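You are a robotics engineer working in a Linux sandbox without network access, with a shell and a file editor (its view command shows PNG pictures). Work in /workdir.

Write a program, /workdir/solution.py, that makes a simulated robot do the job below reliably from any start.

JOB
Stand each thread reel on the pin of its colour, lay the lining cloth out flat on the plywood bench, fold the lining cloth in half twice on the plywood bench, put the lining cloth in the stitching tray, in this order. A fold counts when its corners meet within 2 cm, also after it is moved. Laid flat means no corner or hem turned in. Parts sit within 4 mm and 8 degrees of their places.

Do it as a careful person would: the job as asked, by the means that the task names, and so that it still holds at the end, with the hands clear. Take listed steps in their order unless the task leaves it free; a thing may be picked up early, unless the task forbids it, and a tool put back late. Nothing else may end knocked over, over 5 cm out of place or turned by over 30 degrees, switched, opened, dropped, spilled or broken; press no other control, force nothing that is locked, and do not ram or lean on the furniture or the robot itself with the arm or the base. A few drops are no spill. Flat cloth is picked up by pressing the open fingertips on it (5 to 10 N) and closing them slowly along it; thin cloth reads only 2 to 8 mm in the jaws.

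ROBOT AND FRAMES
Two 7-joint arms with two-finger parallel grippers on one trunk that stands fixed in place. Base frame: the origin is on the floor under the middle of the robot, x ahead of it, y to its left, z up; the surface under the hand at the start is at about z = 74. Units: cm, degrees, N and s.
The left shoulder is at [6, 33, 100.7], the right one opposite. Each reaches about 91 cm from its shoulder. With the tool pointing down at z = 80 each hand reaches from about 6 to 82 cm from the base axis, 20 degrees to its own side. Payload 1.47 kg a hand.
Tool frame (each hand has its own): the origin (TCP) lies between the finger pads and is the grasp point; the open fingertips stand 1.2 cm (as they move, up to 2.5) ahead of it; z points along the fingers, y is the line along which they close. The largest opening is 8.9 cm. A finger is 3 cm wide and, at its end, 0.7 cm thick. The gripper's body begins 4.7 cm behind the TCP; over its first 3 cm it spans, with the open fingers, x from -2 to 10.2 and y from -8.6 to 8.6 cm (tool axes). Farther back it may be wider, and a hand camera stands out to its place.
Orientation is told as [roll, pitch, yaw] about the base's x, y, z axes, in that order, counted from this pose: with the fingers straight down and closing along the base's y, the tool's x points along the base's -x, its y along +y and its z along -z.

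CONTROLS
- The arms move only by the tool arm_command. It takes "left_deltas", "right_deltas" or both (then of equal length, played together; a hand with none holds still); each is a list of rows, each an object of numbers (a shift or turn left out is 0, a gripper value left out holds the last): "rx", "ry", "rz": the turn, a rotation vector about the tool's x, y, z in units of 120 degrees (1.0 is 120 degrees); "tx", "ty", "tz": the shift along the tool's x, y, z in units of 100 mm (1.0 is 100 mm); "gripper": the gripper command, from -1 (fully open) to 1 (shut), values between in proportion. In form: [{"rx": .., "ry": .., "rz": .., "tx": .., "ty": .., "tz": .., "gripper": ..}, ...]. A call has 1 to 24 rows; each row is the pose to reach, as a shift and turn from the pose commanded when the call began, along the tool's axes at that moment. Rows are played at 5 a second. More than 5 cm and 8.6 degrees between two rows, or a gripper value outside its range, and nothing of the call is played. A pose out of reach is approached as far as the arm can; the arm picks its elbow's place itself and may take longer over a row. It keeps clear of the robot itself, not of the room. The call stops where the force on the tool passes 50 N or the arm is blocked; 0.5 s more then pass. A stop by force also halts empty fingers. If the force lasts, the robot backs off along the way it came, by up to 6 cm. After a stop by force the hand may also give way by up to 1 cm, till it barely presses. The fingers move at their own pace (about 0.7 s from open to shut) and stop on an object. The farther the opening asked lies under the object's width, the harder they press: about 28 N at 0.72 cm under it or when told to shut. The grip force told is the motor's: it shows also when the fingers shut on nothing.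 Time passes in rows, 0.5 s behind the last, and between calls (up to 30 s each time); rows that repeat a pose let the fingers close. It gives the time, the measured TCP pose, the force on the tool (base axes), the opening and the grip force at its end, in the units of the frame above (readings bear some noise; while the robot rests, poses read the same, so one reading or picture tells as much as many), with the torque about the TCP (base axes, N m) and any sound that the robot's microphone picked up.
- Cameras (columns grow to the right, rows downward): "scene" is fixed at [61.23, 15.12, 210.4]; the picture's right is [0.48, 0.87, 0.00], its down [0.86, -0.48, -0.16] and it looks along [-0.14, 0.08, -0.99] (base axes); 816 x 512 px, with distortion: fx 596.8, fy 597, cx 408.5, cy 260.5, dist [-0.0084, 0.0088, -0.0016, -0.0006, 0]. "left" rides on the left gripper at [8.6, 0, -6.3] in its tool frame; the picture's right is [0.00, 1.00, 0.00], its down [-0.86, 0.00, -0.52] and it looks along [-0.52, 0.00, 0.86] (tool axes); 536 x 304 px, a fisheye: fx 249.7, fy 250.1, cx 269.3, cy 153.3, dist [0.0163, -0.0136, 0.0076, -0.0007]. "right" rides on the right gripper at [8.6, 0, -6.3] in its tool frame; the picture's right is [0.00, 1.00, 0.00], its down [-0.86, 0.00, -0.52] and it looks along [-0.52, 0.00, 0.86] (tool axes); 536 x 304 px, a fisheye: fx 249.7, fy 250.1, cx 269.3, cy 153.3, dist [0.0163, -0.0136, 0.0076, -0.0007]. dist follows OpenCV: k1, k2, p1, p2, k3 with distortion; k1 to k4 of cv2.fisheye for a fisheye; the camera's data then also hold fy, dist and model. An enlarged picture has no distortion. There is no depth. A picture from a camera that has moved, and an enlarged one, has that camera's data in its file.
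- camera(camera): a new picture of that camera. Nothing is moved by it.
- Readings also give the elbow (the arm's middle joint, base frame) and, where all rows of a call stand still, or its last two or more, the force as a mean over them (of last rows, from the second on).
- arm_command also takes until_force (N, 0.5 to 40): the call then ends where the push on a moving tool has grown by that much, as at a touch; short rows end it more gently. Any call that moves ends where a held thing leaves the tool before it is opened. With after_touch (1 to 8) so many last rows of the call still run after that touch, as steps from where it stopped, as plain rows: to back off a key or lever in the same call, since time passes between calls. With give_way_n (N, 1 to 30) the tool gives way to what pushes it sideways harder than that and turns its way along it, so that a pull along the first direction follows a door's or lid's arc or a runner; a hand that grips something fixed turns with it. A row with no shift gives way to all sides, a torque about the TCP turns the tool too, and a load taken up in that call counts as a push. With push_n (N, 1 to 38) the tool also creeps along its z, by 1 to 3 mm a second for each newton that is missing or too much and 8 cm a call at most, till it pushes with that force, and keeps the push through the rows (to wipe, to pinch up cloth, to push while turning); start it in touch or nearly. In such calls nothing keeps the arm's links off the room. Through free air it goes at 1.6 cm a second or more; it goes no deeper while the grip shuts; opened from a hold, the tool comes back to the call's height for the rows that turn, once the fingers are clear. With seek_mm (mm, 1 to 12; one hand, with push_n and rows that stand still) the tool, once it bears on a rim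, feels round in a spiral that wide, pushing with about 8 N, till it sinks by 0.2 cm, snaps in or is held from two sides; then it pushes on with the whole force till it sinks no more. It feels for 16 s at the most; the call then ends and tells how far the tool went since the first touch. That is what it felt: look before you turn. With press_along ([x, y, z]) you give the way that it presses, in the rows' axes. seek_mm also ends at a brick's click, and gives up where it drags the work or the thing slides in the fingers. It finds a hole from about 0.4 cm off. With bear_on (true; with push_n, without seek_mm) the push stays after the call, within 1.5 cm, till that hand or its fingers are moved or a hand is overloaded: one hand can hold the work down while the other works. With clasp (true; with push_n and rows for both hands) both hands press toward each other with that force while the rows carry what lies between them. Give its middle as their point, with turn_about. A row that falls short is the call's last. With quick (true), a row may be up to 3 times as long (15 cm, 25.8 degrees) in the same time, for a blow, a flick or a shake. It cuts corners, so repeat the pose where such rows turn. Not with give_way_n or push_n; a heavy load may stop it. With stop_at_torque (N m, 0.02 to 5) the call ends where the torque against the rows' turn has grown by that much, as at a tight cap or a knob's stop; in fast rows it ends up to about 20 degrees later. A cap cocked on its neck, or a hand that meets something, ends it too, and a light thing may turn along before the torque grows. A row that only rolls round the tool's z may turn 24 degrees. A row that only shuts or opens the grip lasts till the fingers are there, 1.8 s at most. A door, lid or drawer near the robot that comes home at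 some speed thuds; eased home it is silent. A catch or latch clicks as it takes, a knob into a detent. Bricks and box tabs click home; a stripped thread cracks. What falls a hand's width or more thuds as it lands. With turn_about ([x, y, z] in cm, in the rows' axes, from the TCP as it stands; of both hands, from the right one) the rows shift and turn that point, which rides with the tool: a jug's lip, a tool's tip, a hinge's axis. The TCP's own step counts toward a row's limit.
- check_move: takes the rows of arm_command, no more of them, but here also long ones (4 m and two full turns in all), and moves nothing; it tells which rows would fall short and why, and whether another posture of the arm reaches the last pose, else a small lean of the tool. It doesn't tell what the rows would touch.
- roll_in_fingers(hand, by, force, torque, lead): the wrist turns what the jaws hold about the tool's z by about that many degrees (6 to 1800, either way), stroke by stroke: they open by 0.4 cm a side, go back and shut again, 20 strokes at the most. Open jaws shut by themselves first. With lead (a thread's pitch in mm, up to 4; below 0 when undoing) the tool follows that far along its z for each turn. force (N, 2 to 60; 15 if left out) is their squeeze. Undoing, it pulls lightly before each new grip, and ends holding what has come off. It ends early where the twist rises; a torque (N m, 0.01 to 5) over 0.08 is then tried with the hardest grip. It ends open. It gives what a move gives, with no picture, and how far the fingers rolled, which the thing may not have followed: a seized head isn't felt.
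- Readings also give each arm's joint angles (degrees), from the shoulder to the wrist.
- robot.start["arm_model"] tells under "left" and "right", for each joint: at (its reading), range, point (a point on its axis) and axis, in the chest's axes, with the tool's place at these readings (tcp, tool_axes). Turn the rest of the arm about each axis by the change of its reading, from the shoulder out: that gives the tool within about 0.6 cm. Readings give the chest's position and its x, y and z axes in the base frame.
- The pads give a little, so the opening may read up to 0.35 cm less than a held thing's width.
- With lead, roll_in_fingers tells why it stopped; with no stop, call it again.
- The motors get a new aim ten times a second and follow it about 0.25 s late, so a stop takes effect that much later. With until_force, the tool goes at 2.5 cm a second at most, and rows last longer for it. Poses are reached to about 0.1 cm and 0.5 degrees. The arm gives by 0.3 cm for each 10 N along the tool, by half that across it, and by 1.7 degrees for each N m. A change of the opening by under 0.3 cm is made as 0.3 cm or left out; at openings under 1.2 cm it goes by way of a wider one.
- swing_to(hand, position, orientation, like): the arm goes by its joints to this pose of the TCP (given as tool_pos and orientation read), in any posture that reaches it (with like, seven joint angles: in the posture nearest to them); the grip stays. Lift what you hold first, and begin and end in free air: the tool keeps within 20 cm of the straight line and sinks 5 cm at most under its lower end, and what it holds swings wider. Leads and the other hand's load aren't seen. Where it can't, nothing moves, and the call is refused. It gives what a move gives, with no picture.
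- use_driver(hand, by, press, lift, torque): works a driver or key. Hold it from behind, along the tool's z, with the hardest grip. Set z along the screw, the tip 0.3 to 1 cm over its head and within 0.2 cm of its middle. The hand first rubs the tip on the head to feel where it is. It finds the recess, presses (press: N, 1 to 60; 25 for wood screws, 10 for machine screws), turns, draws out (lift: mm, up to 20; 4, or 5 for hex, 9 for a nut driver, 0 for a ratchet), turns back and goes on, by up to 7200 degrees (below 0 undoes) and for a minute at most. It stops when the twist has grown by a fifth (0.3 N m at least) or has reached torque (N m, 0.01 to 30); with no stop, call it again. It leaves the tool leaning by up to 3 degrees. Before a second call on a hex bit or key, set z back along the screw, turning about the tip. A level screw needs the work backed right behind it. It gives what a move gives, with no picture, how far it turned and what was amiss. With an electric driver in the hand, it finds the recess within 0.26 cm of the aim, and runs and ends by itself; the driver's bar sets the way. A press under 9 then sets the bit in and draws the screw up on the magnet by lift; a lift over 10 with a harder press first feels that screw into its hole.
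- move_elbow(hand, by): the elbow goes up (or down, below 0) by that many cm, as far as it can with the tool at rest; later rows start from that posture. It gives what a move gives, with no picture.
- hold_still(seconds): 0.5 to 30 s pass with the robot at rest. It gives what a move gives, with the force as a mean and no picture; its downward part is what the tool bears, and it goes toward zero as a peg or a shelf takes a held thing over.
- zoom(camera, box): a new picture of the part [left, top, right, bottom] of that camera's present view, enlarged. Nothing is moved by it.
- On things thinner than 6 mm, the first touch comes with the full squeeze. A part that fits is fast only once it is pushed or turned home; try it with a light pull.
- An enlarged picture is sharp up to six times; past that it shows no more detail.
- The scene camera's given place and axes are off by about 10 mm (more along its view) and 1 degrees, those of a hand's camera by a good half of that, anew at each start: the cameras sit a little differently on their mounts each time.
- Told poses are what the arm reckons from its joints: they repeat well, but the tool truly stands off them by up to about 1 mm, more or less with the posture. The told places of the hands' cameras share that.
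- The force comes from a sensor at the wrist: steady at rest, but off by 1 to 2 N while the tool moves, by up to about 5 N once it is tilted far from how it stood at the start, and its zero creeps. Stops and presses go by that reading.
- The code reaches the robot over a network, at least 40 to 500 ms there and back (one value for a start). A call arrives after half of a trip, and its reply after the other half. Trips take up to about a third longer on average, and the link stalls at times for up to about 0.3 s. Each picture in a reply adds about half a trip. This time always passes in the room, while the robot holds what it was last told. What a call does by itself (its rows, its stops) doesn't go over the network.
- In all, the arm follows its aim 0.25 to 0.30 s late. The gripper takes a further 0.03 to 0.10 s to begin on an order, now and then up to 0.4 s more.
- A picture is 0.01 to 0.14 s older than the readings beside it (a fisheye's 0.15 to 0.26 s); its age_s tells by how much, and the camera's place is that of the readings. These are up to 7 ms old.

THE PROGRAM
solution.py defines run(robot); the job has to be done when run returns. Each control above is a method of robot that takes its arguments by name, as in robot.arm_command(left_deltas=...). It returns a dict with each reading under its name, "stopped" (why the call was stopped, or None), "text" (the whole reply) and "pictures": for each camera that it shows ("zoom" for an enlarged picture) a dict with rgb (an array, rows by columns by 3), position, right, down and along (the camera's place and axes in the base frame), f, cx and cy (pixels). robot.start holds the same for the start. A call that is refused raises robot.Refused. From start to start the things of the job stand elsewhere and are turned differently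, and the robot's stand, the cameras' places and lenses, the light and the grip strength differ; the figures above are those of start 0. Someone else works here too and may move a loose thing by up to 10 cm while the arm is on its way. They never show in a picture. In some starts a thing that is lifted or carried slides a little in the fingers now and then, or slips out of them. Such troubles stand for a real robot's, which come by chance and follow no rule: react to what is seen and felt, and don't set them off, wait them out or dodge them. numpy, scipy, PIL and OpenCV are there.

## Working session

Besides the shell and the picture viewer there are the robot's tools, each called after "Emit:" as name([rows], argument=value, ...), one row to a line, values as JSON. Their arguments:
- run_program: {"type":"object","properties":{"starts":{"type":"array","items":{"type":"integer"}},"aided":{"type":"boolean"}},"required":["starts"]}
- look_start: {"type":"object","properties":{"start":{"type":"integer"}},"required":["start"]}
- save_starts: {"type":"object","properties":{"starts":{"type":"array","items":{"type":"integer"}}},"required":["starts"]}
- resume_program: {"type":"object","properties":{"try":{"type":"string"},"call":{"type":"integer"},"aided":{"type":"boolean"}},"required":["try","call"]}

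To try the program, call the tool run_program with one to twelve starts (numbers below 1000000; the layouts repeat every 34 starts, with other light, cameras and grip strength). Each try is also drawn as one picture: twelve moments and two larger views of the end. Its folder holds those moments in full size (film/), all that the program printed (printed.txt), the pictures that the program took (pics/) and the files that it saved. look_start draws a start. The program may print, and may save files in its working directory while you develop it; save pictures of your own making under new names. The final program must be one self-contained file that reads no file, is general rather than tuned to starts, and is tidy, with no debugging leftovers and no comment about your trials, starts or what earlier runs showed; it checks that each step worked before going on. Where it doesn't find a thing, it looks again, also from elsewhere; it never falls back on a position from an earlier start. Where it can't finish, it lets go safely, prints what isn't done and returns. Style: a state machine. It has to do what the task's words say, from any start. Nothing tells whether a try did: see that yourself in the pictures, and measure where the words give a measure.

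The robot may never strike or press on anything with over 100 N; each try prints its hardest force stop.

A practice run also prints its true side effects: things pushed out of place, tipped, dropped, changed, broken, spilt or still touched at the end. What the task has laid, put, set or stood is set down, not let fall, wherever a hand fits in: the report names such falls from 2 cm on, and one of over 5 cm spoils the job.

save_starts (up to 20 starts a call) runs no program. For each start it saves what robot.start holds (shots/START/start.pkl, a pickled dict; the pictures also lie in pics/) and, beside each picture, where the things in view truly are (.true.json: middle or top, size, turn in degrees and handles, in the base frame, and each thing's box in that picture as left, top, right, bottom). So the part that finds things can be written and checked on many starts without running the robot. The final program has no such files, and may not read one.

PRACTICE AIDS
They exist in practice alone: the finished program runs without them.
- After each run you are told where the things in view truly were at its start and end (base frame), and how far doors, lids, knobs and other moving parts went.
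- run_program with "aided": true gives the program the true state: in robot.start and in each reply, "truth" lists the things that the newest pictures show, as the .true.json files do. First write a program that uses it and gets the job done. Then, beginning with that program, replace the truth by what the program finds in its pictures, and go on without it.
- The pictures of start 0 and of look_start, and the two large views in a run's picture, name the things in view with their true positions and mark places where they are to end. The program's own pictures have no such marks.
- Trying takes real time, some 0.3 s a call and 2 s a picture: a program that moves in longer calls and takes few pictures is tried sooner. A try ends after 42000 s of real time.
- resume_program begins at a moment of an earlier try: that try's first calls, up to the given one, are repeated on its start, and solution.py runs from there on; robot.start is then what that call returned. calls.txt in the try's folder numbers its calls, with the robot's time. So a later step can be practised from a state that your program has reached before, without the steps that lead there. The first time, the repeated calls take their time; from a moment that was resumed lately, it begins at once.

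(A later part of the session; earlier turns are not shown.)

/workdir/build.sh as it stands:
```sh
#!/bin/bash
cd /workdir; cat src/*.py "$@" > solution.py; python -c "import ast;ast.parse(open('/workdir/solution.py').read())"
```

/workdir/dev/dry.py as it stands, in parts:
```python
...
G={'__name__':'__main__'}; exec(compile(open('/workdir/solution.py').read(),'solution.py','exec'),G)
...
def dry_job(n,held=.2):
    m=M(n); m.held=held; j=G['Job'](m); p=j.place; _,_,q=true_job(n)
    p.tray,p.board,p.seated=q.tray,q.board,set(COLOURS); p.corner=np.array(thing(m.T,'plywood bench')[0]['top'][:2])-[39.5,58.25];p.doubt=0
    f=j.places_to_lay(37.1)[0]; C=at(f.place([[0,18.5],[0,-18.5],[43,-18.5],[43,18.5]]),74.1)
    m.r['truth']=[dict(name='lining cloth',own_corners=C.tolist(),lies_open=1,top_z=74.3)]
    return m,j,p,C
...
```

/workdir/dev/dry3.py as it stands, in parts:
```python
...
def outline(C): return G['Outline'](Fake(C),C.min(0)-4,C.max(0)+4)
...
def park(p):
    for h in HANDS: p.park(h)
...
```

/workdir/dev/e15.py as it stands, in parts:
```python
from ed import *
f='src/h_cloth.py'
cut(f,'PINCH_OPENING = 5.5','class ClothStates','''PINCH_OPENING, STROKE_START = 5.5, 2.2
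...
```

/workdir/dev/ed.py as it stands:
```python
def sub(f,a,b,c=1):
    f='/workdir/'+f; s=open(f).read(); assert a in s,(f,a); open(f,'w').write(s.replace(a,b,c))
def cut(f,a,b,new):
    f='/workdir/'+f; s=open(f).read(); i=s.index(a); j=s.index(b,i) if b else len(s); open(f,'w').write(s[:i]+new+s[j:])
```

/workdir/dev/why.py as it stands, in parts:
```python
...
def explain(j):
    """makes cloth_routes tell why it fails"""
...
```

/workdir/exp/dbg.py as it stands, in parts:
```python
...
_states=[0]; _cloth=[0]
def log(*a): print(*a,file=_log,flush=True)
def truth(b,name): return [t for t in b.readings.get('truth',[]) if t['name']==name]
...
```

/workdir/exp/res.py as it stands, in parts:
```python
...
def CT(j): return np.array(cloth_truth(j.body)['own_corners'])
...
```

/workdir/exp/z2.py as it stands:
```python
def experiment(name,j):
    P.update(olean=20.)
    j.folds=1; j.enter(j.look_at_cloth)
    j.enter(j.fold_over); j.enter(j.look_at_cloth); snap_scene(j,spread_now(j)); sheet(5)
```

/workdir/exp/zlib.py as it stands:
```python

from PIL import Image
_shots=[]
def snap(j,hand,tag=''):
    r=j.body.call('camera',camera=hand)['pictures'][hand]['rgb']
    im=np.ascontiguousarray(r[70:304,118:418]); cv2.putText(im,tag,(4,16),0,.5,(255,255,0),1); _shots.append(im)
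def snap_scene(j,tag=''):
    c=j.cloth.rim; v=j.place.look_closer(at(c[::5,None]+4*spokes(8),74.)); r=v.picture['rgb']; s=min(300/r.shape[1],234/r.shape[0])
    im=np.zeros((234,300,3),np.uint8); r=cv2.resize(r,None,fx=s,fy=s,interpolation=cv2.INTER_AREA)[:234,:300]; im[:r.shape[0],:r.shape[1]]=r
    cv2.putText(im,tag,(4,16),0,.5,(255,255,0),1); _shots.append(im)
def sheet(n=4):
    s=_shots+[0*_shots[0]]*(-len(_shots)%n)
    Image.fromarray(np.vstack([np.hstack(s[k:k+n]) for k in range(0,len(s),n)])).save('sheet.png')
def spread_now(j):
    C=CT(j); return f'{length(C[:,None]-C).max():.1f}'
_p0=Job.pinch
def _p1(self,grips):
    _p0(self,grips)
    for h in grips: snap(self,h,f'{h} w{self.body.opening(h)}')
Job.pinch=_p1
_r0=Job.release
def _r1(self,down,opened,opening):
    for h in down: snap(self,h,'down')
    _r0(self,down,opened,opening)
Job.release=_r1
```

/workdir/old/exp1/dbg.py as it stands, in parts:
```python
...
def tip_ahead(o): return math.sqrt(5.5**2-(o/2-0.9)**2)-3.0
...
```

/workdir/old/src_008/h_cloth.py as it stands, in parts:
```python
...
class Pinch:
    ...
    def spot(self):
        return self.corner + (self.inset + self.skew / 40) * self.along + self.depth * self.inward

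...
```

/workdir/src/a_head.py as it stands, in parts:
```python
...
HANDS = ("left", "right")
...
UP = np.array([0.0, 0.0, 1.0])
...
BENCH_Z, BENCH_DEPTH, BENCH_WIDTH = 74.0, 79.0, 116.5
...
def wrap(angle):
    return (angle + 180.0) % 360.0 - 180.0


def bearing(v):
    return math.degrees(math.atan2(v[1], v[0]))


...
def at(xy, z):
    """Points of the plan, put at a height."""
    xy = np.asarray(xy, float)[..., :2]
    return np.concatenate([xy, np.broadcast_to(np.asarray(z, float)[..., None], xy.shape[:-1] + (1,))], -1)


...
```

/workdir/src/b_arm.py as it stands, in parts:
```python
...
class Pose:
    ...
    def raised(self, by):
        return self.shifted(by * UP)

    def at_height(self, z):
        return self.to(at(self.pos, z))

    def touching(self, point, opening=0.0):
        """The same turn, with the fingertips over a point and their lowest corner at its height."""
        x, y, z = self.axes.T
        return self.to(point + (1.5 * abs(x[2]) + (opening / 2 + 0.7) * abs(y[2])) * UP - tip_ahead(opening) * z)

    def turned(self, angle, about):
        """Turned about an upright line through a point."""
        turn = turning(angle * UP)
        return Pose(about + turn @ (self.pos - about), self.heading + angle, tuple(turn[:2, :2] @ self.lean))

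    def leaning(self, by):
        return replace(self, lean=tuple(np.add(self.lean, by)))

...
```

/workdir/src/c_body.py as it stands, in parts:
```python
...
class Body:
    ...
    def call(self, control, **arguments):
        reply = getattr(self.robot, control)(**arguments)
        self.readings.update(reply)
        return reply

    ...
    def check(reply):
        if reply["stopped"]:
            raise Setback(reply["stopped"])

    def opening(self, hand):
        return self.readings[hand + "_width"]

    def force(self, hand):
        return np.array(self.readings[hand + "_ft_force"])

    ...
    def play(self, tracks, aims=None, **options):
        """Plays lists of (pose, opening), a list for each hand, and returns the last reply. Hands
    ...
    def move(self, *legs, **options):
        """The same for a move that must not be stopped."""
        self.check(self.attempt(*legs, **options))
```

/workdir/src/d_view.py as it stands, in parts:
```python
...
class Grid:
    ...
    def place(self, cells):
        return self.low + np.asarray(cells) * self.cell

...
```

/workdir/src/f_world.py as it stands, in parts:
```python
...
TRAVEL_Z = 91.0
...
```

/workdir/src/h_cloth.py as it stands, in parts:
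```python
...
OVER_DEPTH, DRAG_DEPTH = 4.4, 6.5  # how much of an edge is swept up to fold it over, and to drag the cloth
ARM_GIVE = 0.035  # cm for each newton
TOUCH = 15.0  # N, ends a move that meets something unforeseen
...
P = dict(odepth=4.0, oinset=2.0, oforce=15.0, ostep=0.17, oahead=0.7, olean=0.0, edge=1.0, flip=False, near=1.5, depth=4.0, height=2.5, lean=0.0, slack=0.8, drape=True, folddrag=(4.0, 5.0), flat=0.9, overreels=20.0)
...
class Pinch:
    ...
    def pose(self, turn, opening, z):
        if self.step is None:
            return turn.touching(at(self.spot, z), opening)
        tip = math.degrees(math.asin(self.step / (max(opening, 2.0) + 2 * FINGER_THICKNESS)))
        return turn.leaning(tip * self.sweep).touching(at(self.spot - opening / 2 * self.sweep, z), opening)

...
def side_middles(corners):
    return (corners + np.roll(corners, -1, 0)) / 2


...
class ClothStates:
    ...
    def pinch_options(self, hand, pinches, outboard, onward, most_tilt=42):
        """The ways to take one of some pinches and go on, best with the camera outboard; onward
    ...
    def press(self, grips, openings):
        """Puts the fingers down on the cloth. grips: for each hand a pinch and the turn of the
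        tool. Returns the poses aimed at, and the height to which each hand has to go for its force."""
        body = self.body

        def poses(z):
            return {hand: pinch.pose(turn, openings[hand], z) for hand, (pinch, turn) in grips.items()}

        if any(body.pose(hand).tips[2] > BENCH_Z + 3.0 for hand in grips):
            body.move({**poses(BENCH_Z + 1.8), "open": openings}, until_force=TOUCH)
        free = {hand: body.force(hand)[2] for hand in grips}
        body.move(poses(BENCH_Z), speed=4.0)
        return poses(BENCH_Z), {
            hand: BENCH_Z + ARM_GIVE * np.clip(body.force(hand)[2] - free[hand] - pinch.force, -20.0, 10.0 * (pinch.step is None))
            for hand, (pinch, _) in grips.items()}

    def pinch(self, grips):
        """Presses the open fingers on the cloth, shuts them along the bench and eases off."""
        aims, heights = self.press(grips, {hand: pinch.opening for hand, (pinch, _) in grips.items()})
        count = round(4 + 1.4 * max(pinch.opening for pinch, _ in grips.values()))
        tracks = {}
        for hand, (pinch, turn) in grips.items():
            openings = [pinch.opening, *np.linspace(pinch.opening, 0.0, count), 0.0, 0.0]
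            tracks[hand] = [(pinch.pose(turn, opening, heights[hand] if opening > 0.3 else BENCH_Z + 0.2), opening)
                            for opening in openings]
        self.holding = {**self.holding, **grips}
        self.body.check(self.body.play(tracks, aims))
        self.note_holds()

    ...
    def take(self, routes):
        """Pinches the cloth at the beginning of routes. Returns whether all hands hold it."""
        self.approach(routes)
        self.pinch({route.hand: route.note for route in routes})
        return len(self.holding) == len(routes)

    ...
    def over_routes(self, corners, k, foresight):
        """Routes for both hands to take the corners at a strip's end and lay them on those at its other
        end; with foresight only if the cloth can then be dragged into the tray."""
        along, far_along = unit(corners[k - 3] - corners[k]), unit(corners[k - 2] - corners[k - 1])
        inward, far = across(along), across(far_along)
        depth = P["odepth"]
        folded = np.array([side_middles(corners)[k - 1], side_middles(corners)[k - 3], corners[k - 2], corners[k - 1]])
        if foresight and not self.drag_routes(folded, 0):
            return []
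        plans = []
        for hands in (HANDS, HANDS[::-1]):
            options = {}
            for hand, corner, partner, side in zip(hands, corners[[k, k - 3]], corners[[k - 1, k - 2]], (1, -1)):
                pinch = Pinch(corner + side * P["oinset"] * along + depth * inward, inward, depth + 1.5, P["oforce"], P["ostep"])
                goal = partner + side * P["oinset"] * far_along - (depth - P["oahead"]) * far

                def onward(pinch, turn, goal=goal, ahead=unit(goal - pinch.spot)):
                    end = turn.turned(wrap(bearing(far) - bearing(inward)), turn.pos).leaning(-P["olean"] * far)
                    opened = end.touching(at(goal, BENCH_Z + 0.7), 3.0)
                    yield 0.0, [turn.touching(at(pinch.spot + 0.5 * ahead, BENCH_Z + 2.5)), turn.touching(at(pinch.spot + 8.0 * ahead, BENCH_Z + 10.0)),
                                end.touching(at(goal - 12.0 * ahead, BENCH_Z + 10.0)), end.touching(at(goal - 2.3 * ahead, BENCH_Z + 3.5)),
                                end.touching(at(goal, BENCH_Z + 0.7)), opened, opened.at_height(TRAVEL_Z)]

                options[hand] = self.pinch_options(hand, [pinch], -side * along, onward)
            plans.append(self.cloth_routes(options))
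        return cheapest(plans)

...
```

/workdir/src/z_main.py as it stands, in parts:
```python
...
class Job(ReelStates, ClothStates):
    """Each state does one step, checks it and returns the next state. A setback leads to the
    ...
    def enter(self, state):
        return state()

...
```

View /workdir/tmp/a.png

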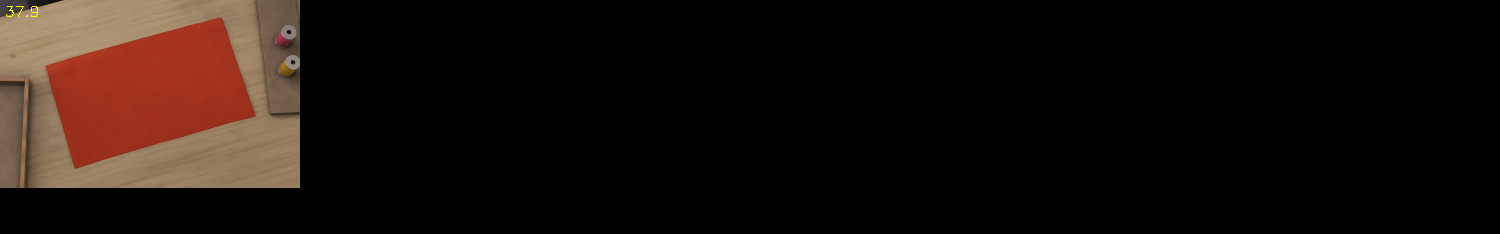

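```bash
cd /workdir; ./build.sh exp/dbg.py; cd dev; cat dry3.py | head -60; cat > dry9.py <<'EOF'
from why import *
m,j,p,C=dry_job(20,.3); explain(j)
S=np.array([(37.4,-8.7),(59,-8.7),(59,29),(37.4,29)])
j.cloth=outline(S); park(p)
for lean in (0.,20.):
  for dx in (0,-6):
    G['P'].update(olean=lean)
    for k in (0,2):
        print(lean,dx,k); r=j.over_routes(S+[dx,0],k,False)
        print([(x.hand,x.keys[1].pos.round(),round(x.keys[1].heading),np.round(x.keys[1].lean)) for x in r])
EOF
python dry9.py | cut -c1-220
```

```text
from dry import *
import types
G['LIMIT'][:]=[1e9,1e9]
class Fake:
    def __init__(s,C): s.C=np.array(C,np.float32)
    def tones_at(s,P):
        m=np.ones(P.shape[:-1],bool); C=s.C
        sg=np.sign(across(C[1]-C[0])@(C[2]-C[1]))
        for a,b in zip(C,np.roll(C,-1,0)): m&=sg*((b-a)[0]*(P[...,1]-a[1])-(b-a)[1]*(P[...,0]-a[0]))>0
        return np.stack([m*0+.5,m*.84,m*0.],-1).astype(np.float32)
def outline(C): return G['Outline'](Fake(C),C.min(0)-4,C.max(0)+4)
def stretchy(j):
    at_=j.body.attempt
    def att(*legs,**o):
        if o.get('until_force')==2.5: legs=[{h:j.body.pose(h).shifted([0,SIDE[h]*.5]) for h in HANDS}]
        return at_(*legs,**o)
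    j.body.attempt=att
def park(p):
    for h in HANDS: p.park(h)
def blunt(C,ks):
    D=[]
    for k in range(4): D+=[C[k]+5*unit(C[k-1]-C[k]),C[k]+5*unit(C[k-3]-C[k])] if k in ks else [C[k]]
    return np.array(D)
if __name__=='__main__':
  for n in map(int,sys.argv[1:]):
    m,j,p,C=dry_job(n,.4); C=C[:,:2]; out=[n]; t0=time.process_time(); stretchy(j)
    try:
        for ks,ridge in (((0,1),True),((2,3),True),((2,3),False)) if os.environ.get('LIFT','1')=='1' else ():
            G['P']['ridge']=ridge; j.cloth=outline(blunt(C,ks))
            park(p); j.lift_cloth(); out.append('lift '+' '.join(f'{g[0].spot.round()}' for g in j.holding.values())+f' {"R" if j.pleated else "E"} away{j.away:d}'); j.lay_cloth(); out[-1]+=f' w{j.way_laid[1]:.0f} away{j.way_laid[2]:d} d{j.way_laid[3]}'
        j.cloth=outline(C); j.folds=0; j.closed=[]
        for f in (0,1):
            park(p); m.held=(.2,.4)[f]; t1=time.process_time()
            pr,R,cl=j.plan_fold(j.cloth.corners,f); t1=time.process_time()-t1
            if not R: out.append('NOFOLD'); break
            j.plan_fold=lambda *a:(pr,R,cl); j.fold_cloth(); del j.plan_fold
            o=G['P']['opening'][f]/2
            a,b=[r.keys[-3].tips[:2] for r in R]; half=length(a-b)/2+G['P']['inset'][f]; hang=R[0].keys[2].tips[2]-76.5
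            C=Frame((a+b)/2,bearing(-cl[-1])).place([(-o,-half),(hang,-half),(hang,half),(-o,half)])
            out.append(f'f{f} {pr:.0f} in{bearing(R[0].note[0].sweep):.0f} way{bearing(-cl[-1]):.0f} {2*half:.0f}x{hang+o:.0f} {t1:.0f}s')
            j.cloth=outline(C); j.folds=f+1
        else:
            park(p)
            pr,R=j.plan_carry(j.cloth.corners,j.closed); out.append(f'carry {pr:.0f} {[(r.hand[0],round(length(r.keys[-3].lean))) for r in R]}'); j.carry_cloth()
    except G['Setback'] as e: out.append(repr(e))
    print(*out,f'{time.process_time()-t0:.0f}s',sep=' | ',flush=True)
0.0 0 0
    | left ok 6 | right fails leg 6 at [56. 26. 77.] reach 0 range 1 [ 54.  76.  -3.  31. -10.  64.  57.] room 3.2 | 
    | right ok 8 | left ok 15 | FOUND
[('right', array([39., -8., 77.]), 180, array([16.,  1.])), ('left', array([57., -8., 76.]), 0, array([0., 1.]))]
0.0 0 2
    | left ok 15 | right ok 20 | FOUND
    | right ok 1 | left ok 7 | apart -7.7 leg 0 | 
[('right', array([39., 28., 76.]), 180, array([ 7., -1.])), ('left', array([57., 28., 76.]), 0, array([-7., -1.]))]
0.0 -6 0
    | left ok 6 | right ok 1 | apart -6.7 leg 0 | 
    | right ok 9 | left ok 12 | FOUND
[('right', array([33., -8., 77.]), 180, array([16.,  1.])), ('left', array([51., -8., 76.]), 0, array([0., 1.]))]
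0.0 -6 2
    | left ok 12 | right ok 22 | FOUND
    | right ok 5 | left ok 4 | apart -9.6 leg 1 | 
[('right', array([33., 28., 77.]), 180, array([16., -1.])), ('left', array([51., 28., 76.]), 0, array([ 0., -1.]))]
20.0 0 0
    | left ok 3 | right fails leg 5 at [56. 18. 85.] reach 0 range 1 [ 57.  59. -10.  51. -16.  77.  56.] room 3.2 | 
    | right fails leg 6 at [39. 27. 78.] reach 0 range 0 [  70.   88.    3.    7.  -25.   98. -111.] room 3.2 | left ok 10 | 
[]
20.0 0 2
    | left ok 7 | right ok 2 | apart -0.4 leg 6 | 
    | right ok 2 | left ok 4 | apart -9.1 leg 2 | 
[]
20.0 -6 0
    | left ok 2 | right fails leg 5 at [50. 21. 82.] reach 0 range 1 [ 60.  63.  -5.  45. -19.  81.  63.] room 3.2 | 
    | right ok 2 | left ok 10 | apart -0.5 leg 8 | 
[]
20.0 -6 2
    | left ok 5 | right ok 5 | apart -1.6 leg 0 | 
    | right fails leg 8 at [50. -6. 91.] reach 1 range 0 [-66.   8.  92. 143. -30.   4.  53.] room 3.2 | left ok 4 | 
[]
```

```bash
cd /workdir; cat > /tmp/e.py <<'EOF'
from ed import *
cut('src/h_cloth.py','''                    end = turn.turned(wrap(bearing(far) - bearing(inward))''','''                options[hand] = self.pinch_options(hand, [pinch], -side''','''                    for lean in {P["olean"], 0.0}:
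                        end = turn.turned(wrap(bearing(far) - bearing(inward)), turn.pos).leaning(-lean * far)
                        opened = end.touching(at(goal, BENCH_Z + 0.7), 3.0)
                        yield -lean, [turn.touching(at(pinch.spot + 0.5 * ahead, BENCH_Z + 2.5)), turn.touching(at(pinch.spot + 8.0 * ahead, BENCH_Z + 10.0)),
                                      end.touching(at(goal - 12.0 * ahead, BENCH_Z + 10.0)), end.touching(at(goal - 2.3 * ahead, BENCH_Z + 3.5)),
                                      end.touching(at(goal, BENCH_Z + 0.7)), opened, opened.at_height(TRAVEL_Z)]

''')
EOF
cd dev; PYTHONPATH=. python /tmp/e.py; cd ..; sed -i 's/olean=20./olean=0./' exp/z2.py; ./build.sh exp/dbg.py exp/res.py exp/zlib.py exp/z2.py
cat > dev/last.sh <<'EOF'
#!/bin/bash
cd /workdir; d=$(ls -d runs/* | tail -1); echo $d $(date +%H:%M); grep -E "^      C|PINCH|LOOK|SETB|CRASH|Error|NOTE" $d/log.txt | sed -E 's/(uneven \S+ folds \S+).*/\1/' | cut -c1-130 | uniq | tail -${1:-12}; cp $d/sheet.png tmp/a.png
EOF
chmod +x dev/last.sh
```

```text
(no output)
```

Emit:
resume_program(try="035_start54", call=214, aided=true)

```text
start 54: the program ran to its end; ended at 526 s after 27 calls; force stops 0; side effects: none; picture: runs/038_start54/film.png
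truly, at the start (base frame, cm): stitching tray middle [53.5, -31.5, 76.7], turned -107.0 degrees; thread reel middle [48.2, 25.4, 76.8], turned 66.0 degrees; thread reel middle [65.4, 40.9, 76.8], turned 28.0 degrees; thread reel middle [46.1, 39.0, 77.7], turned -103.0 degrees; thread reel middle [52.1, 37.6, 77.7], turned -103.0 degrees; thread reel middle [55.7, 26.3, 76.8], turned 60.0 degrees; lining cloth middle [50.4, 6.6, 76.1], its own corners [[56.4, 12.8, 74.1], [61.0, 2.3, 74.1], [47.2, -4.9, 74.1], [38.3, 17.3, 74.1]], 28% lying open; plywood bench top [64.5, 0.7, 74.0], turned -90.0 degrees; stitching tray top [50.1, -30.4, 74.5], turned -107.0 degrees; reel board middle [46.1, 39.0, 74.4], turned -103.0 degrees
truly, at the end (base frame, cm): stitching tray middle [53.5, -31.5, 76.7], turned -107.0 degrees; thread reel middle [55.7, 44.8, 76.8], turned 81.0 degrees; thread reel middle [65.4, 40.9, 76.8], turned 28.0 degrees; thread reel middle [46.1, 39.0, 77.7], turned -103.0 degrees; thread reel middle [52.1, 37.6, 77.7], turned -103.0 degrees; thread reel middle [51.9, 49.4, 76.8], turned 87.0 degrees; lining cloth middle [48.4, 19.0, 74.5], its own corners [[37.6, 28.3, 74.1], [49.6, 11.6, 77.4], [37.7, 29.0, 75.5], [37.4, 27.7, 74.1]], 26% lying open; plywood bench top [64.5, 0.7, 74.0], turned -90.0 degrees; stitching tray top [50.1, -30.4, 74.5], turned -107.0 degrees; reel board middle [46.1, 39.0, 74.4], turned -103.0 degrees
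```

```bash
/workdir/dev/last.sh
```

```text
runs/038_start54 02:55
  LOOK #2 area 825 sides [37.82 21.77 37.41 21.72] uneven 0.3 folds 1
      C 37.5,29.1,74.1 37.3,-8.7,74.1 37.4,-8.8,74.1 37.4,28.7,74.1 0.51 74.5
      C 37.5,29.1,74.1 37.3,-8.7,74.1 37.4,-8.8,74.1 37.4,28.7,74.1 0.51 74.6
      C 37.6,28.4,74.1 38.7,-4.9,74.0 37.5,-4.6,74.3 37.4,27.8,74.1 0.47 76.3
  PINCH right spot [39.25 -4.67] in 90 ridge False open 5.5 F 15.0 h180 lean [16.  0.] -> w 0.19
  PINCH left spot [57.02 -4.62] in 90 ridge False open 5.5 F 15.0 h0 lean [0. 0.] -> w 0.19
      C 37.6,28.4,74.1 49.3,8.5,75.5 37.5,23.4,77.6 37.4,27.8,74.1 0.26 79.3
      C 37.6,28.3,74.1 49.7,11.5,77.4 37.4,25.8,74.7 37.4,27.7,74.1 0.25 77.4
      C 37.6,28.3,74.1 49.6,11.5,77.4 37.6,25.4,76.1 37.4,27.7,74.1 0.25 77.4
      C 37.6,28.3,74.1 49.6,11.6,77.4 37.7,29.0,75.5 37.4,27.7,74.1 0.26 77.4
  LOOK #22 area 407 sides [21.94 17.36 21.63 19.64] uneven 0.6 folds 2
```

View /workdir/tmp/a.png

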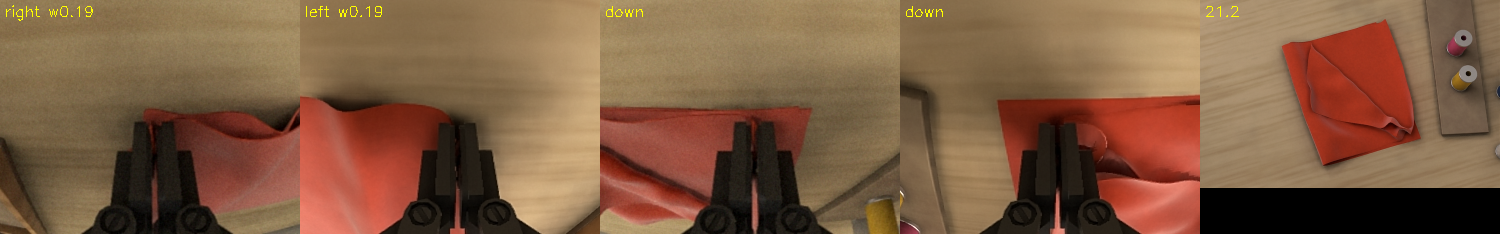

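```bash
cd /workdir; cat > exp/z3.py <<'EOF'
def zsnap(j,hand,tag=''):
    r=j.body.call('zoom',camera=hand,box=[188,150,348,275])['pictures']['zoom']['rgb']
    im=cv2.resize(r,(300,234),interpolation=cv2.INTER_AREA)[::-1,::-1]; im=np.ascontiguousarray(np.clip(255*(im/255.)**.7,0,255).astype(np.uint8)); cv2.putText(im,tag,(4,226),0,.5,(255,255,0),1); _shots.append(im)
def slow_pinch(self,grips):
    aims, heights = self.press(grips, {hand: pinch.opening for hand, (pinch, _) in grips.items()})
    tr={hand:[(pinch.pose(turn,o,heights[hand] if o>.3 else BENCH_Z+.2),o) for o in [pinch.opening,*np.linspace(pinch.opening,0.,12),0.,0.]] for hand,(pinch,turn) in grips.items()}
    near=min(grips,key=lambda h:grips[h][0].spot[0])
    for a,b in((0,2),(2,6),(6,8),(8,9),(9,10),(10,11),(11,15)):
        self.body.play({h:t[a:b] for h,t in tr.items()},aims); aims={h:t[b-1][0] for h,t in tr.items()}
        zsnap(self,near,f'w{self.body.opening(near)} F{self.body.force(near)[2]}')
    self.holding=dict(grips)
    self.body.move({h:p.touching(at(p.tips,78.)) for h,p in aims.items()},speed=6.); zsnap(self,near,'up')
def experiment(name,j):
    j.folds=1; j.enter(j.look_at_cloth)
    Job.pinch=slow_pinch
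    C=j.cloth.corners; k=int(np.argmin(side_middles(C)[:,1]))
    j.take(j.over_routes(C,k,False)); sheet(4)
EOF
./build.sh exp/dbg.py exp/res.py exp/zlib.py exp/z3.py
```

```text
(no output)
```

Emit:
resume_program(try="035_start54", call=214, aided=true)

```text
start 54: the program ran to its end; ended at 509 s after 27 calls; force stops 0; side effects: lining is still touched; picture: runs/039_start54/film.png
truly, at the start (base frame, cm): stitching tray middle [53.5, -31.5, 76.7], turned -107.0 degrees; thread reel middle [48.2, 25.4, 76.8], turned 66.0 degrees; thread reel middle [65.4, 40.9, 76.8], turned 28.0 degrees; thread reel middle [46.1, 39.0, 77.7], turned -103.0 degrees; thread reel middle [52.1, 37.6, 77.7], turned -103.0 degrees; thread reel middle [55.7, 26.3, 76.8], turned 60.0 degrees; lining cloth middle [50.4, 6.6, 76.1], its own corners [[56.4, 12.8, 74.1], [61.0, 2.3, 74.1], [47.2, -4.9, 74.1], [38.3, 17.3, 74.1]], 28% lying open; plywood bench top [64.5, 0.7, 74.0], turned -90.0 degrees; stitching tray top [50.1, -30.4, 74.5], turned -107.0 degrees; reel board middle [46.1, 39.0, 74.4], turned -103.0 degrees
truly, at the end (base frame, cm): stitching tray middle [53.5, -31.5, 76.7], turned -107.0 degrees; thread reel middle [55.7, 44.8, 76.8], turned 81.0 degrees; thread reel middle [65.4, 40.9, 76.8], turned 28.0 degrees; thread reel middle [46.1, 39.0, 77.7], turned -103.0 degrees; thread reel middle [52.1, 37.6, 77.7], turned -103.0 degrees; thread reel middle [51.9, 49.4, 76.8], turned 87.0 degrees; lining cloth middle [47.8, 9.9, 74.6], its own corners [[37.2, 28.5, 74.1], [39.0, -7.9, 75.1], [37.7, -4.7, 78.0], [37.0, 27.9, 74.1]], 50% lying open; plywood bench top [64.5, 0.7, 74.0], turned -90.0 degrees; stitching tray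 top [50.1, -30.4, 74.5], turned -107.0 degrees; reel board middle [46.1, 39.0, 74.4], turned -103.0 degrees
```

```bash
/workdir/dev/last.sh
```

```text
runs/039_start54 02:59
  LOOK #2 area 825 sides [37.82 21.77 37.41 21.72] uneven 0.3 folds 1
      C 37.5,29.1,74.1 37.3,-8.7,74.1 37.4,-8.8,74.1 37.4,28.7,74.1 0.51 74.5
      C 37.5,29.1,74.1 37.3,-8.6,74.1 37.4,-8.8,74.1 37.4,28.7,74.1 0.51 74.5
      C 37.3,28.6,74.1 37.4,-8.0,74.0 37.6,-8.0,74.2 37.1,28.1,74.1 0.51 75.5
      C 37.2,28.5,74.1 37.5,-7.3,74.0 37.7,-7.2,74.1 37.1,28.0,74.1 0.51 75.6
      C 37.2,28.5,74.1 37.5,-6.9,74.0 37.6,-6.8,74.1 37.1,27.9,74.1 0.5 75.9
      C 37.2,28.5,74.1 38.0,-6.5,74.0 37.6,-6.4,74.1 37.1,27.9,74.1 0.5 75.9
      C 37.2,28.5,74.1 38.1,-6.0,74.0 37.7,-5.8,74.1 37.1,27.9,74.1 0.49 76.1
      C 37.2,28.5,74.1 38.2,-5.8,74.2 37.6,-4.7,74.3 37.0,27.9,74.1 0.49 76.5
      C 37.2,28.5,74.1 39.0,-7.9,75.1 37.7,-4.7,78.0 37.0,27.9,74.1 0.5 80.0
```

View /workdir/tmp/a.png

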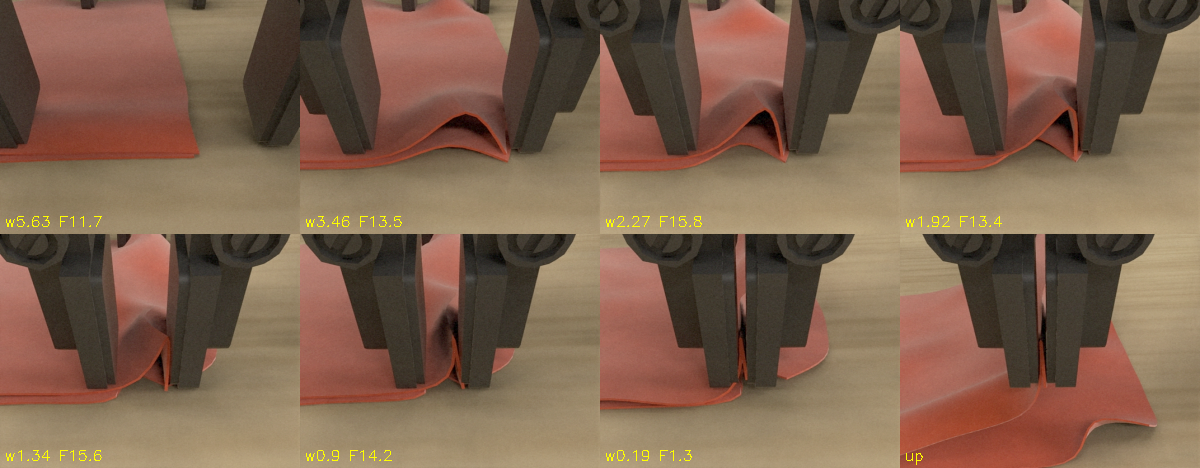

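```bash
cd /workdir; grep "arm_c" runs/039_start54/log.txt | sed -E 's/.*arm_c//' | cut -c1-200; for r in 035_start93 035_start77 035_start65; do grep -A12 "STATE drag_to_tray" runs/$r/log.txt | grep -E "^      C" | head -0; awk '/^STATE drag_to_tray/{f=1} /^STATE look/{f=0} f' runs/$r/log.txt | grep -E "^      C|PINCH" | uniq | cut -c1-120; done
```

```text
  L [57.03 -7.43 83.3 ] h0 l[-0.  1.] w5.44 F[ 0.5 -0.6  0.6] T[ 0.09 -0.06  0.  ] R [38.69 -7.48 83.55] h180 l[16.  1.] w5.5 F[-0.4 -0.2  0.3] T[-0.04 -0.05  0.  ]
 {'until_force': 15.0} L [57.01 -7.46 78.02] h0 l[-0.  1.] w5.44 F[ 0.5 -0.5  0.6] T[ 0.08 -0.06  0.01] R [38.66 -7.45 78.43] h180 l[16.  1.] w5.5 F[-0.3 -0.3  0.3] T[-0.05 -0.03  0.  ]
  L [57.05 -7.5  76.29] h0 l[0. 1.] w5.44 F[ 0.5 -0.5  0.5] T[ 0.07 -0.06  0.01] R [38.61 -7.46 76.64] h180 l[16.  1.] w5.57 F[-1.   0.1  3. ] T[0.01 0.06 0.01]
  L [57.1  -7.54 76.24] h0 l[0. 1.] w5.5 F[-1.1  0.8  6.6] T[ 0.13 -0.14  0.02] R [38.66 -7.48 76.6 ] h180 l[16.  1.] w5.63 F[-2.3 -2.6 11.7] T[ 0.32  0.13 -0.09]
  L [57.1  -6.64 76.48] h0 l[0. 2.] w3.49 F[ 0.8 -1.   5.8] T[ 0.06 -0.11  0.  ] R [38.58 -6.48 76.89] h180 l[16.  2.] w3.46 F[-2.3 -2.6 13.5] T[ 0.28  0.15 -0.05]
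  L [57.12 -6.29 76.55] h0 l[0. 2.] w2.4 F[ 0.5 -2.   6.2] T[ 0.11 -0.11 -0.01] R [38.63 -6.31 76.94] h180 l[16.  2.] w2.27 F[-2.  -8.1 15.8] T[ 0.36  0.16 -0.13]
  L [57.15 -6.   76.56] h0 l[0. 3.] w1.73 F[ 0.6 -1.8  6.1] T[ 0.1  -0.12 -0.  ] R [38.66 -6.08 76.93] h180 l[16.  2.] w1.92 F[-2.  -7.5 13.4] T[ 0.24  0.11 -0.11]
  L [57.09 -5.79 76.57] h0 l[0. 3.] w1.31 F[ 0.8 -2.   5.5] T[ 0.11 -0.1   0.01] R [38.6  -5.86 76.91] h180 l[16.  2.] w1.34 F[-1.5 -9.1 15.6] T[ 0.31  0.11 -0.14]
  L [57.09 -5.5  76.57] h0 l[0. 3.] w0.9 F[ 0.8 -2.   5.8] T[ 0.1  -0.11 -0.  ] R [38.66 -5.54 76.89] h180 l[16.  3.] w0.9 F[-1.6 -8.1 14.2] T[ 0.21  0.1  -0.11]
  L [57.   -4.76 76.68] h0 l[0. 3.] w0.29 F[ 0.2 -0.8  0.4] T[ 0.11 -0.07  0.  ] R [38.53 -4.8  77.01] h180 l[16.  3.] w0.19 F[ 0.2 -0.6  1.3] T[-0.05 -0.04  0.01]
  L [57.02 -4.76 80.47] h0 l[-0.  3.] w0.29 F[ 0.5 -0.5  0.1] T[ 0.08 -0.07  0.  ] R [38.58 -4.78 80.76] h180 l[16.  3.] w0.19 F[-0.2 -0.2  0.4] T[-0.06 -0.02  0.01]
      C 43.8,25.2,74.1 44.2,25.3,74.1 44.2,25.3,75.2 44.0,26.0,74.8 0.26 75.5
      C 43.7,25.1,74.2 44.1,25.1,74.1 44.1,25.2,74.8 44.0,25.8,74.8 0.21 78.7
  PINCH right spot [52.81 10.69] in 91 ridge False open 8.0 F 20.0 h1 lean [0. 0.] -> w 0.65
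      C 53.1,-7.5,74.1 53.5,-7.4,74.1 51.9,-10.8,74.4 53.4,-7.4,75.1 0.15 87.2
      C 51.8,-28.1,74.7 52.2,-27.6,74.7 50.1,-31.0,75.2 52.3,-28.1,75.7 0.19 82.9
      C 51.7,-27.9,74.7 52.0,-27.5,74.7 49.9,-30.8,75.0 52.2,-27.9,75.6 0.2 79.6
      C 51.7,-27.9,74.7 52.0,-27.5,74.7 50.0,-30.6,75.3 52.2,-27.9,75.6 0.26 77.1
      C 36.3,26.3,74.2 36.5,26.0,74.1 37.2,25.8,75.7 36.4,27.1,74.8 0.26 75.7
      C 36.3,27.0,74.2 36.4,26.7,74.1 37.0,26.6,75.6 36.3,27.9,74.8 0.22 77.7
  PINCH right spot [45.15 11.72] in 91 ridge False open 8.0 F 20.0 h1 lean [0. 0.] -> w 0.67
      C 43.0,-10.5,74.2 43.2,-10.7,74.1 43.7,-11.1,75.5 42.9,-10.2,74.7 0.14 87.4
      C 48.4,-28.4,74.8 48.6,-28.3,74.7 49.2,-29.0,76.1 48.3,-28.3,75.3 0.19 82.4
      C 48.5,-29.0,74.8 48.7,-28.9,74.7 49.2,-29.6,76.1 48.4,-28.9,75.4 0.18 79.8
      C 48.4,-28.9,74.8 48.6,-28.9,74.7 49.2,-29.6,76.1 48.3,-28.9,75.4 0.19 79.4
      C 48.4,-28.9,74.8 48.6,-28.9,74.7 49.2,-29.6,76.1 48.3,-28.9,75.4 0.26 76.5
      C 41.9,25.4,74.2 41.3,25.7,74.1 41.5,25.8,75.4 41.5,26.4,74.8 0.26 75.4
      C 41.8,25.9,74.2 41.3,26.2,74.1 41.4,26.4,75.3 41.5,26.9,74.7 0.21 77.0
  PINCH right spot [50.19 10.84] in 90 ridge False open 8.0 F 20.0 h0 lean [0. 0.] -> w 1.21
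      C 44.6,-12.4,74.2 44.0,-12.2,74.1 44.1,-12.0,75.3 44.0,-11.6,74.7 0.14 87.1
      C 49.0,-28.9,74.8 48.4,-28.6,74.7 48.3,-28.8,75.7 48.3,-28.5,75.2 0.19 82.2
      C 49.0,-29.7,74.8 48.4,-29.4,74.7 48.3,-29.5,75.7 48.3,-29.2,75.2 0.18 79.4
      C 49.2,-30.1,74.8 48.6,-29.7,74.7 48.5,-29.8,75.7 48.5,-29.6,75.2 0.19 78.3
      C 49.2,-30.1,74.8 48.6,-29.7,74.7 48.5,-29.8,75.7 48.5,-29.6,75.2 0.23 77.4
```

```bash
cd /workdir; cat > /tmp/e.py <<'EOF'
from ed import *
cut('src/h_cloth.py','''        free = {hand: body.force(hand)[2] for hand in grips}''','''    def pinch(self''','''        free = {hand: body.force(hand)[2] for hand in grips}
        heights, aims = dict.fromkeys(grips, BENCH_Z), None
        body.move(poses(heights), speed=4.0)
        for attempt in range(3):
            aims = poses(heights)
            lacking = {hand: pinch.force + free[hand] - body.force(hand)[2] for hand, (pinch, _) in grips.items()}
            heights = {hand: z - ARM_GIVE * np.clip(lacking[hand], -10.0, 15.0) for hand, z in heights.items()}
            if attempt == 2 or all(lacking[hand] < 0.6 * pinch.force for hand, (pinch, _) in grips.items()):
                break
            body.check(body.play({hand: [(pose, None)] * 2 for hand, pose in poses(heights).items()}, aims))
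        return aims, heights

''')
sub('src/h_cloth.py','''        def poses(z):
            return {hand: pinch.pose(turn, openings[hand], z) for hand, (pinch, turn) in grips.items()}''','''        def poses(heights):
            return {hand: pinch.pose(turn, openings[hand], heights[hand]) for hand, (pinch, turn) in grips.items()}''')
sub('src/h_cloth.py','**poses(BENCH_Z + 1.8)','**poses(dict.fromkeys(grips, BENCH_Z + 1.8))')
sub('src/h_cloth.py','ARM_GIVE = 0.035','ARM_GIVE = 0.04')
EOF
cd dev; PYTHONPATH=. python /tmp/e.py; cd ..; cat >> exp/zlib.py <<'EOF'
def zsnap(j,hand,tag=''):
    r=j.body.call('zoom',camera=hand,box=[188,150,348,275])['pictures']['zoom']['rgb']
    im=cv2.resize(r,(300,234),interpolation=cv2.INTER_AREA)[::-1,::-1]; im=np.ascontiguousarray(np.clip(255*(im/255.)**.7,0,255).astype(np.uint8)); cv2.putText(im,tag,(4,226),0,.5,(255,255,0),1); _shots.append(im)
def wrench(b,h): return np.r_[b.force(h),b.readings[h+'_wrist_torque']]
def share(b,h,pinch,zero):
    W=wrench(b,h)-zero; s=at(pinch.sweep,0.); w=b.opening(h); ax=np.cross(s,UP)
    lever=(100*W[3:]@ax-tip_ahead(w)*(W[:3]@s))/max(W[2],1)
    return f'w{w} F{W[2]:.0f} in{50+50*lever/(w/2+.35):.0f}%'
def slow_pinch(self,grips):
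    b=self.body; zero={h:wrench(b,h) for h in grips}
    aims, heights = self.press(grips, {hand: pinch.opening for hand, (pinch, _) in grips.items()})
    tr={hand:[(pinch.pose(turn,o,heights[hand] if o>.3 else BENCH_Z+.2),o) for o in [pinch.opening,*np.linspace(pinch.opening,0.,12),0.,0.]] for hand,(pinch,turn) in grips.items()}
    near=min(grips,key=lambda h:grips[h][0].spot[0]); o={h:[] for h in grips}
    for a,c in((0,2),(2,7),(7,10),(10,15)):
        b.play({h:t[a:c] for h,t in tr.items()},aims); aims={h:t[c-1][0] for h,t in tr.items()}
        for h in grips: o[h].append(share(b,h,grips[h][0],zero[h]))
        if a in(2,7): zsnap(self,near,o[near][-1])
    for h in grips: log('NOTE',h,np.round(grips[h][1].lean),*o[h],sep=' | ')
    self.holding=dict(grips); self.aims=aims; self.near=near
def pinch_test(j,k,**p):
    P.update(p); log('NOTE',p); Job.pinch=slow_pinch
    R=j.over_routes(j.cloth.corners,k,False); j.take(R); A=j.aims
    j.body.move({h:p.touching(at(p.tips,79.)) for h,p in A.items()},speed=6.); zsnap(j,j.near,'up'); C=CT(j); log('NOTE z',np.sort(C[:,2])[2:])
    j.body.move({h:p.raised(.5) for h,p in A.items()},speed=6.); j.body.move({'open':dict.fromkeys(A,4.),'wait':.6}); j.holding={}
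    j.body.move({h:p.at_height(TRAVEL_Z) for h,p in A.items()}); zsnap(j,j.near,'off')
EOF
cat > exp/z4.py <<'EOF'
def experiment(name,j):
    j.folds=1; j.enter(j.look_at_cloth)
    C=j.cloth.corners; k=int(np.argmin(side_middles(C)[:,1]))
    pinch_test(j,k,ostep=.08,oforce=25.)
    for h in HANDS: j.place.park(h)
    j.enter(j.look_at_cloth);C=j.cloth.corners; k=int(np.argmax(side_middles(C)[:,1]))
    pinch_test(j,k,ostep=0.,oforce=25.); sheet(4)
EOF
sed -i 's/"^      C|PINCH/"PINCH/' dev/last.sh; ./build.sh exp/dbg.py exp/res.py exp/zlib.py exp/z4.py
```

```text
(no output)
```

Emit:
resume_program(try="035_start54", call=214, aided=true)

```text
start 54: the program ran to its end; ended at 507 s after 19 calls; force stops 0; side effects: lining is still touched; picture: runs/040_start54/film.png
truly, at the start (base frame, cm): stitching tray middle [53.5, -31.5, 76.7], turned -107.0 degrees; thread reel middle [48.2, 25.4, 76.8], turned 66.0 degrees; thread reel middle [65.4, 40.9, 76.8], turned 28.0 degrees; thread reel middle [46.1, 39.0, 77.7], turned -103.0 degrees; thread reel middle [52.1, 37.6, 77.7], turned -103.0 degrees; thread reel middle [55.7, 26.3, 76.8], turned 60.0 degrees; lining cloth middle [50.4, 6.6, 76.1], its own corners [[56.4, 12.8, 74.1], [61.0, 2.3, 74.1], [47.2, -4.9, 74.1], [38.3, 17.3, 74.1]], 28% lying open; plywood bench top [64.5, 0.7, 74.0], turned -90.0 degrees; stitching tray top [50.1, -30.4, 74.5], turned -107.0 degrees; reel board middle [46.1, 39.0, 74.4], turned -103.0 degrees
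truly, at the end (base frame, cm): stitching tray middle [53.5, -31.5, 76.7], turned -107.0 degrees; thread reel middle [55.7, 44.8, 76.8], turned 81.0 degrees; thread reel middle [65.4, 40.9, 76.8], turned 28.0 degrees; thread reel middle [46.1, 39.0, 77.7], turned -103.0 degrees; thread reel middle [52.1, 37.6, 77.7], turned -103.0 degrees; thread reel middle [51.9, 49.4, 76.8], turned 87.0 degrees; lining cloth middle [47.6, 9.7, 74.2], its own corners [[36.9, 27.9, 74.1], [39.9, -7.7, 74.1], [37.5, -4.7, 74.2], [36.8, 27.5, 74.1]], 46% lying open; plywood bench top [64.5, 0.7, 74.0], turned -90.0 degrees; stitching tray top [50.1, -30.4, 74.5], turned -107.0 degrees; reel board middle [46.1, 39.0, 74.4], turned -103.0 degrees
^^^^^^^^
  File "solution.py", line 2505, in pinch_test
    R=j.over_routes(j.cloth.corners,k,False); j.take(R); A=j.aims
                                              ~~~~~~^^^
  File "solution.py", line 1918, in take
    self.pinch({route.hand: route.note for route in routes})
    ~~~~~~~~~~^^^^^^^^^^^^^^^^^^^^^^^^^^^^^^^^^^^^^^^^^^^^^^
  File "solution.py", line 2501, in slow_pinch
    for h in grips: log('NOTE',h,np.round(grips[h][1].lean),*o[h],sep=' | ')
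                    ~~~^^^^^^^^^^^^^^^^^^^^^^^^^^^^^^^^^^^^^^^^^^^^^^^^^^^^^
TypeError: log() got an unexpected keyword argument 'sep'
```

```bash
/workdir/dev/last.sh
```

```text
runs/040_start54 03:04
  LOOK #2 area 825 sides [37.82 21.77 37.41 21.72] uneven 0.3 folds 1
NOTE {'ostep': 0.08, 'oforce': 25.0}
CRASH Traceback (most recent call last):
    for h in grips: log('NOTE',h,np.round(grips[h][1].lean),*o[h],sep=' | ')
TypeError: log() got an unexpected keyword argument 'sep'cp: cannot stat 'runs/040_start54/sheet.png': No such file or directory
```

View /workdir/tmp/a.png

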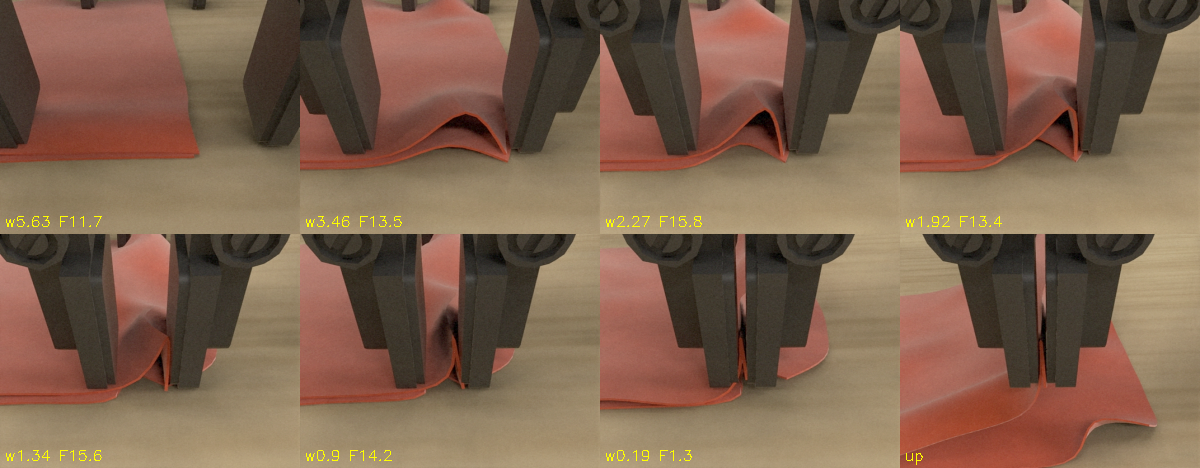

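```bash
cd /workdir; sed -i 's/def log(\*a): print(\*a,file=_log,flush=True)/def log(*a,**k): print(*a,file=_log,flush=True,**k)/' exp/dbg.py; ./build.sh exp/dbg.py exp/res.py exp/zlib.py exp/z4.py;  grep "arm_c" runs/040_start54/log.txt | sed -E 's/.*arm_c//' | cut -c1-200 | tail -7
```

```text
  L [56.97 -7.4  76.25] h-0 l[0. 1.] w5.47 F[ 0.5 -0.7  2.3] T[ 0.12 -0.02  0.01] R [38.78 -7.41 76.67] h180 l[16.  1.] w5.57 F[-0.2 -0.9  3.6] T[-0.19  0.01  0.01]
  L [57.02 -7.43 76.23] h0 l[0. 1.] w5.57 F[-1.1  0.3 10.5] T[ 0.33 -0.13 -0.06] R [38.79 -7.34 76.57] h180 l[16.  1.] w5.73 F[-1.4 -2.9 15.4] T[ 0.16  0.15 -0.03]
  L [57.03 -7.52 76.18] h-0 l[0. 1.] w5.63 F[-4.2  2.9 19.5] T[ 0.52 -0.27 -0.01] R [38.8  -7.3  76.52] h180 l[16.  1.] w5.82 F[-3.8 -4.5 25.6] T[ 0.51  0.32 -0.08]
  L [57.06 -7.57 76.16] h-0 l[0. 1.] w5.73 F[-5.3  3.7 22.8] T[ 0.66 -0.29 -0.01] R [38.8  -7.3  76.53] h180 l[16.  1.] w5.82 F[-3.5 -4.5 25.4] T[ 0.5   0.33 -0.09]
  L [57.21 -6.54 76.48] h0 l[0. 1.] w3.07 F[-2.6  1.  21.4] T[ 0.27 -0.29  0.02] R [38.78 -6.72 76.84] h180 l[16. -0.] w3.17 F[ -3.7 -16.2  29.8] T[ 0.72  0.21 -0.32]
  L [57.23 -5.86 76.57] h0 l[0. 1.] w1.31 F[-2.  -0.1 22. ] T[ 0.29 -0.22 -0.03] R [38.83 -5.85 76.88] h180 l[16.  0.] w1.63 F[ -3.3 -14.4  27.6] T[ 0.51  0.28 -0.25]
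  L [56.96 -4.57 76.57] h0 l[-0.  1.] w0.29 F[-0.3 -1.1  1.5] T[ 0.1  -0.08  0.01] R [38.64 -4.71 76.97] h180 l[16.  1.] w0.29 F[-0.1 -0.5  1. ] T[-0.1  -0.06  0.01]
```

Emit:
resume_program(try="035_start54", call=214, aided=true)

```text
start 54: the program ran to its end; ended at 550 s after 48 calls; force stops 1, the hardest at 50 N; side effects: none; picture: runs/041_start54/film.png
truly, at the start (base frame, cm): stitching tray middle [53.5, -31.5, 76.7], turned -107.0 degrees; thread reel middle [48.2, 25.4, 76.8], turned 66.0 degrees; thread reel middle [65.4, 40.9, 76.8], turned 28.0 degrees; thread reel middle [46.1, 39.0, 77.7], turned -103.0 degrees; thread reel middle [52.1, 37.6, 77.7], turned -103.0 degrees; thread reel middle [55.7, 26.3, 76.8], turned 60.0 degrees; lining cloth middle [50.4, 6.6, 76.1], its own corners [[56.4, 12.8, 74.1], [61.0, 2.3, 74.1], [47.2, -4.9, 74.1], [38.3, 17.3, 74.1]], 28% lying open; plywood bench top [64.5, 0.7, 74.0], turned -90.0 degrees; stitching tray top [50.1, -30.4, 74.5], turned -107.0 degrees; reel board middle [46.1, 39.0, 74.4], turned -103.0 degrees
truly, at the end (base frame, cm): stitching tray middle [53.5, -31.5, 76.7], turned -107.0 degrees; thread reel middle [55.7, 44.8, 76.8], turned 81.0 degrees; thread reel middle [65.4, 40.9, 76.8], turned 28.0 degrees; thread reel middle [46.1, 39.0, 77.7], turned -103.0 degrees; thread reel middle [52.1, 37.6, 77.7], turned -103.0 degrees; thread reel middle [51.9, 49.4, 76.8], turned 87.0 degrees; lining cloth middle [47.9, 9.8, 74.3], its own corners [[37.1, 26.1, 74.1], [39.0, -8.9, 74.1], [38.8, -8.3, 74.1], [37.0, 26.4, 74.3]], 47% lying open; plywood bench top [64.5, 0.7, 74.0], turned -90.0 degrees; stitching tray top [50.1, -30.4, 74.5],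 turned -107.0 degrees; reel board middle [46.1, 39.0, 74.4], turned -103.0 degrees
```

```bash
/workdir/dev/last.sh
```

```text
runs/041_start54 03:09
  LOOK #2 area 825 sides [37.82 21.77 37.41 21.72] uneven 0.3 folds 1
NOTE {'ostep': 0.08, 'oforce': 25.0}
NOTE | right | [16.  0.] | w5.89 F26 in23% | w3.26 F2 in53% | w1.34 F4 in-19% | w0.26 F0 in206%
NOTE | left | [0. 0.] | w5.7 F21 in78% | w2.75 F2 in95% | w1.31 F2 in139% | w0.19 F-0 in190%
NOTE z [74.3 79. ]
  LOOK #25 area 795 sides [37.44 21.14 35.92 21.95] uneven 1.2 folds 1
NOTE {'ostep': 0.0, 'oforce': 25.0}
NOTE | right | [-0. -0.] | w5.76 F18 in100% | w2.72 F19 in93% | w1.41 F17 in70% | w0.26 F2 in123%
NOTE | left | [-7. -0.] | w5.76 F22 in38% | w3.01 F20 in34% | w1.15 F17 in154% | w0.19 F0 in439%
NOTE z [78.6 79. ]
```

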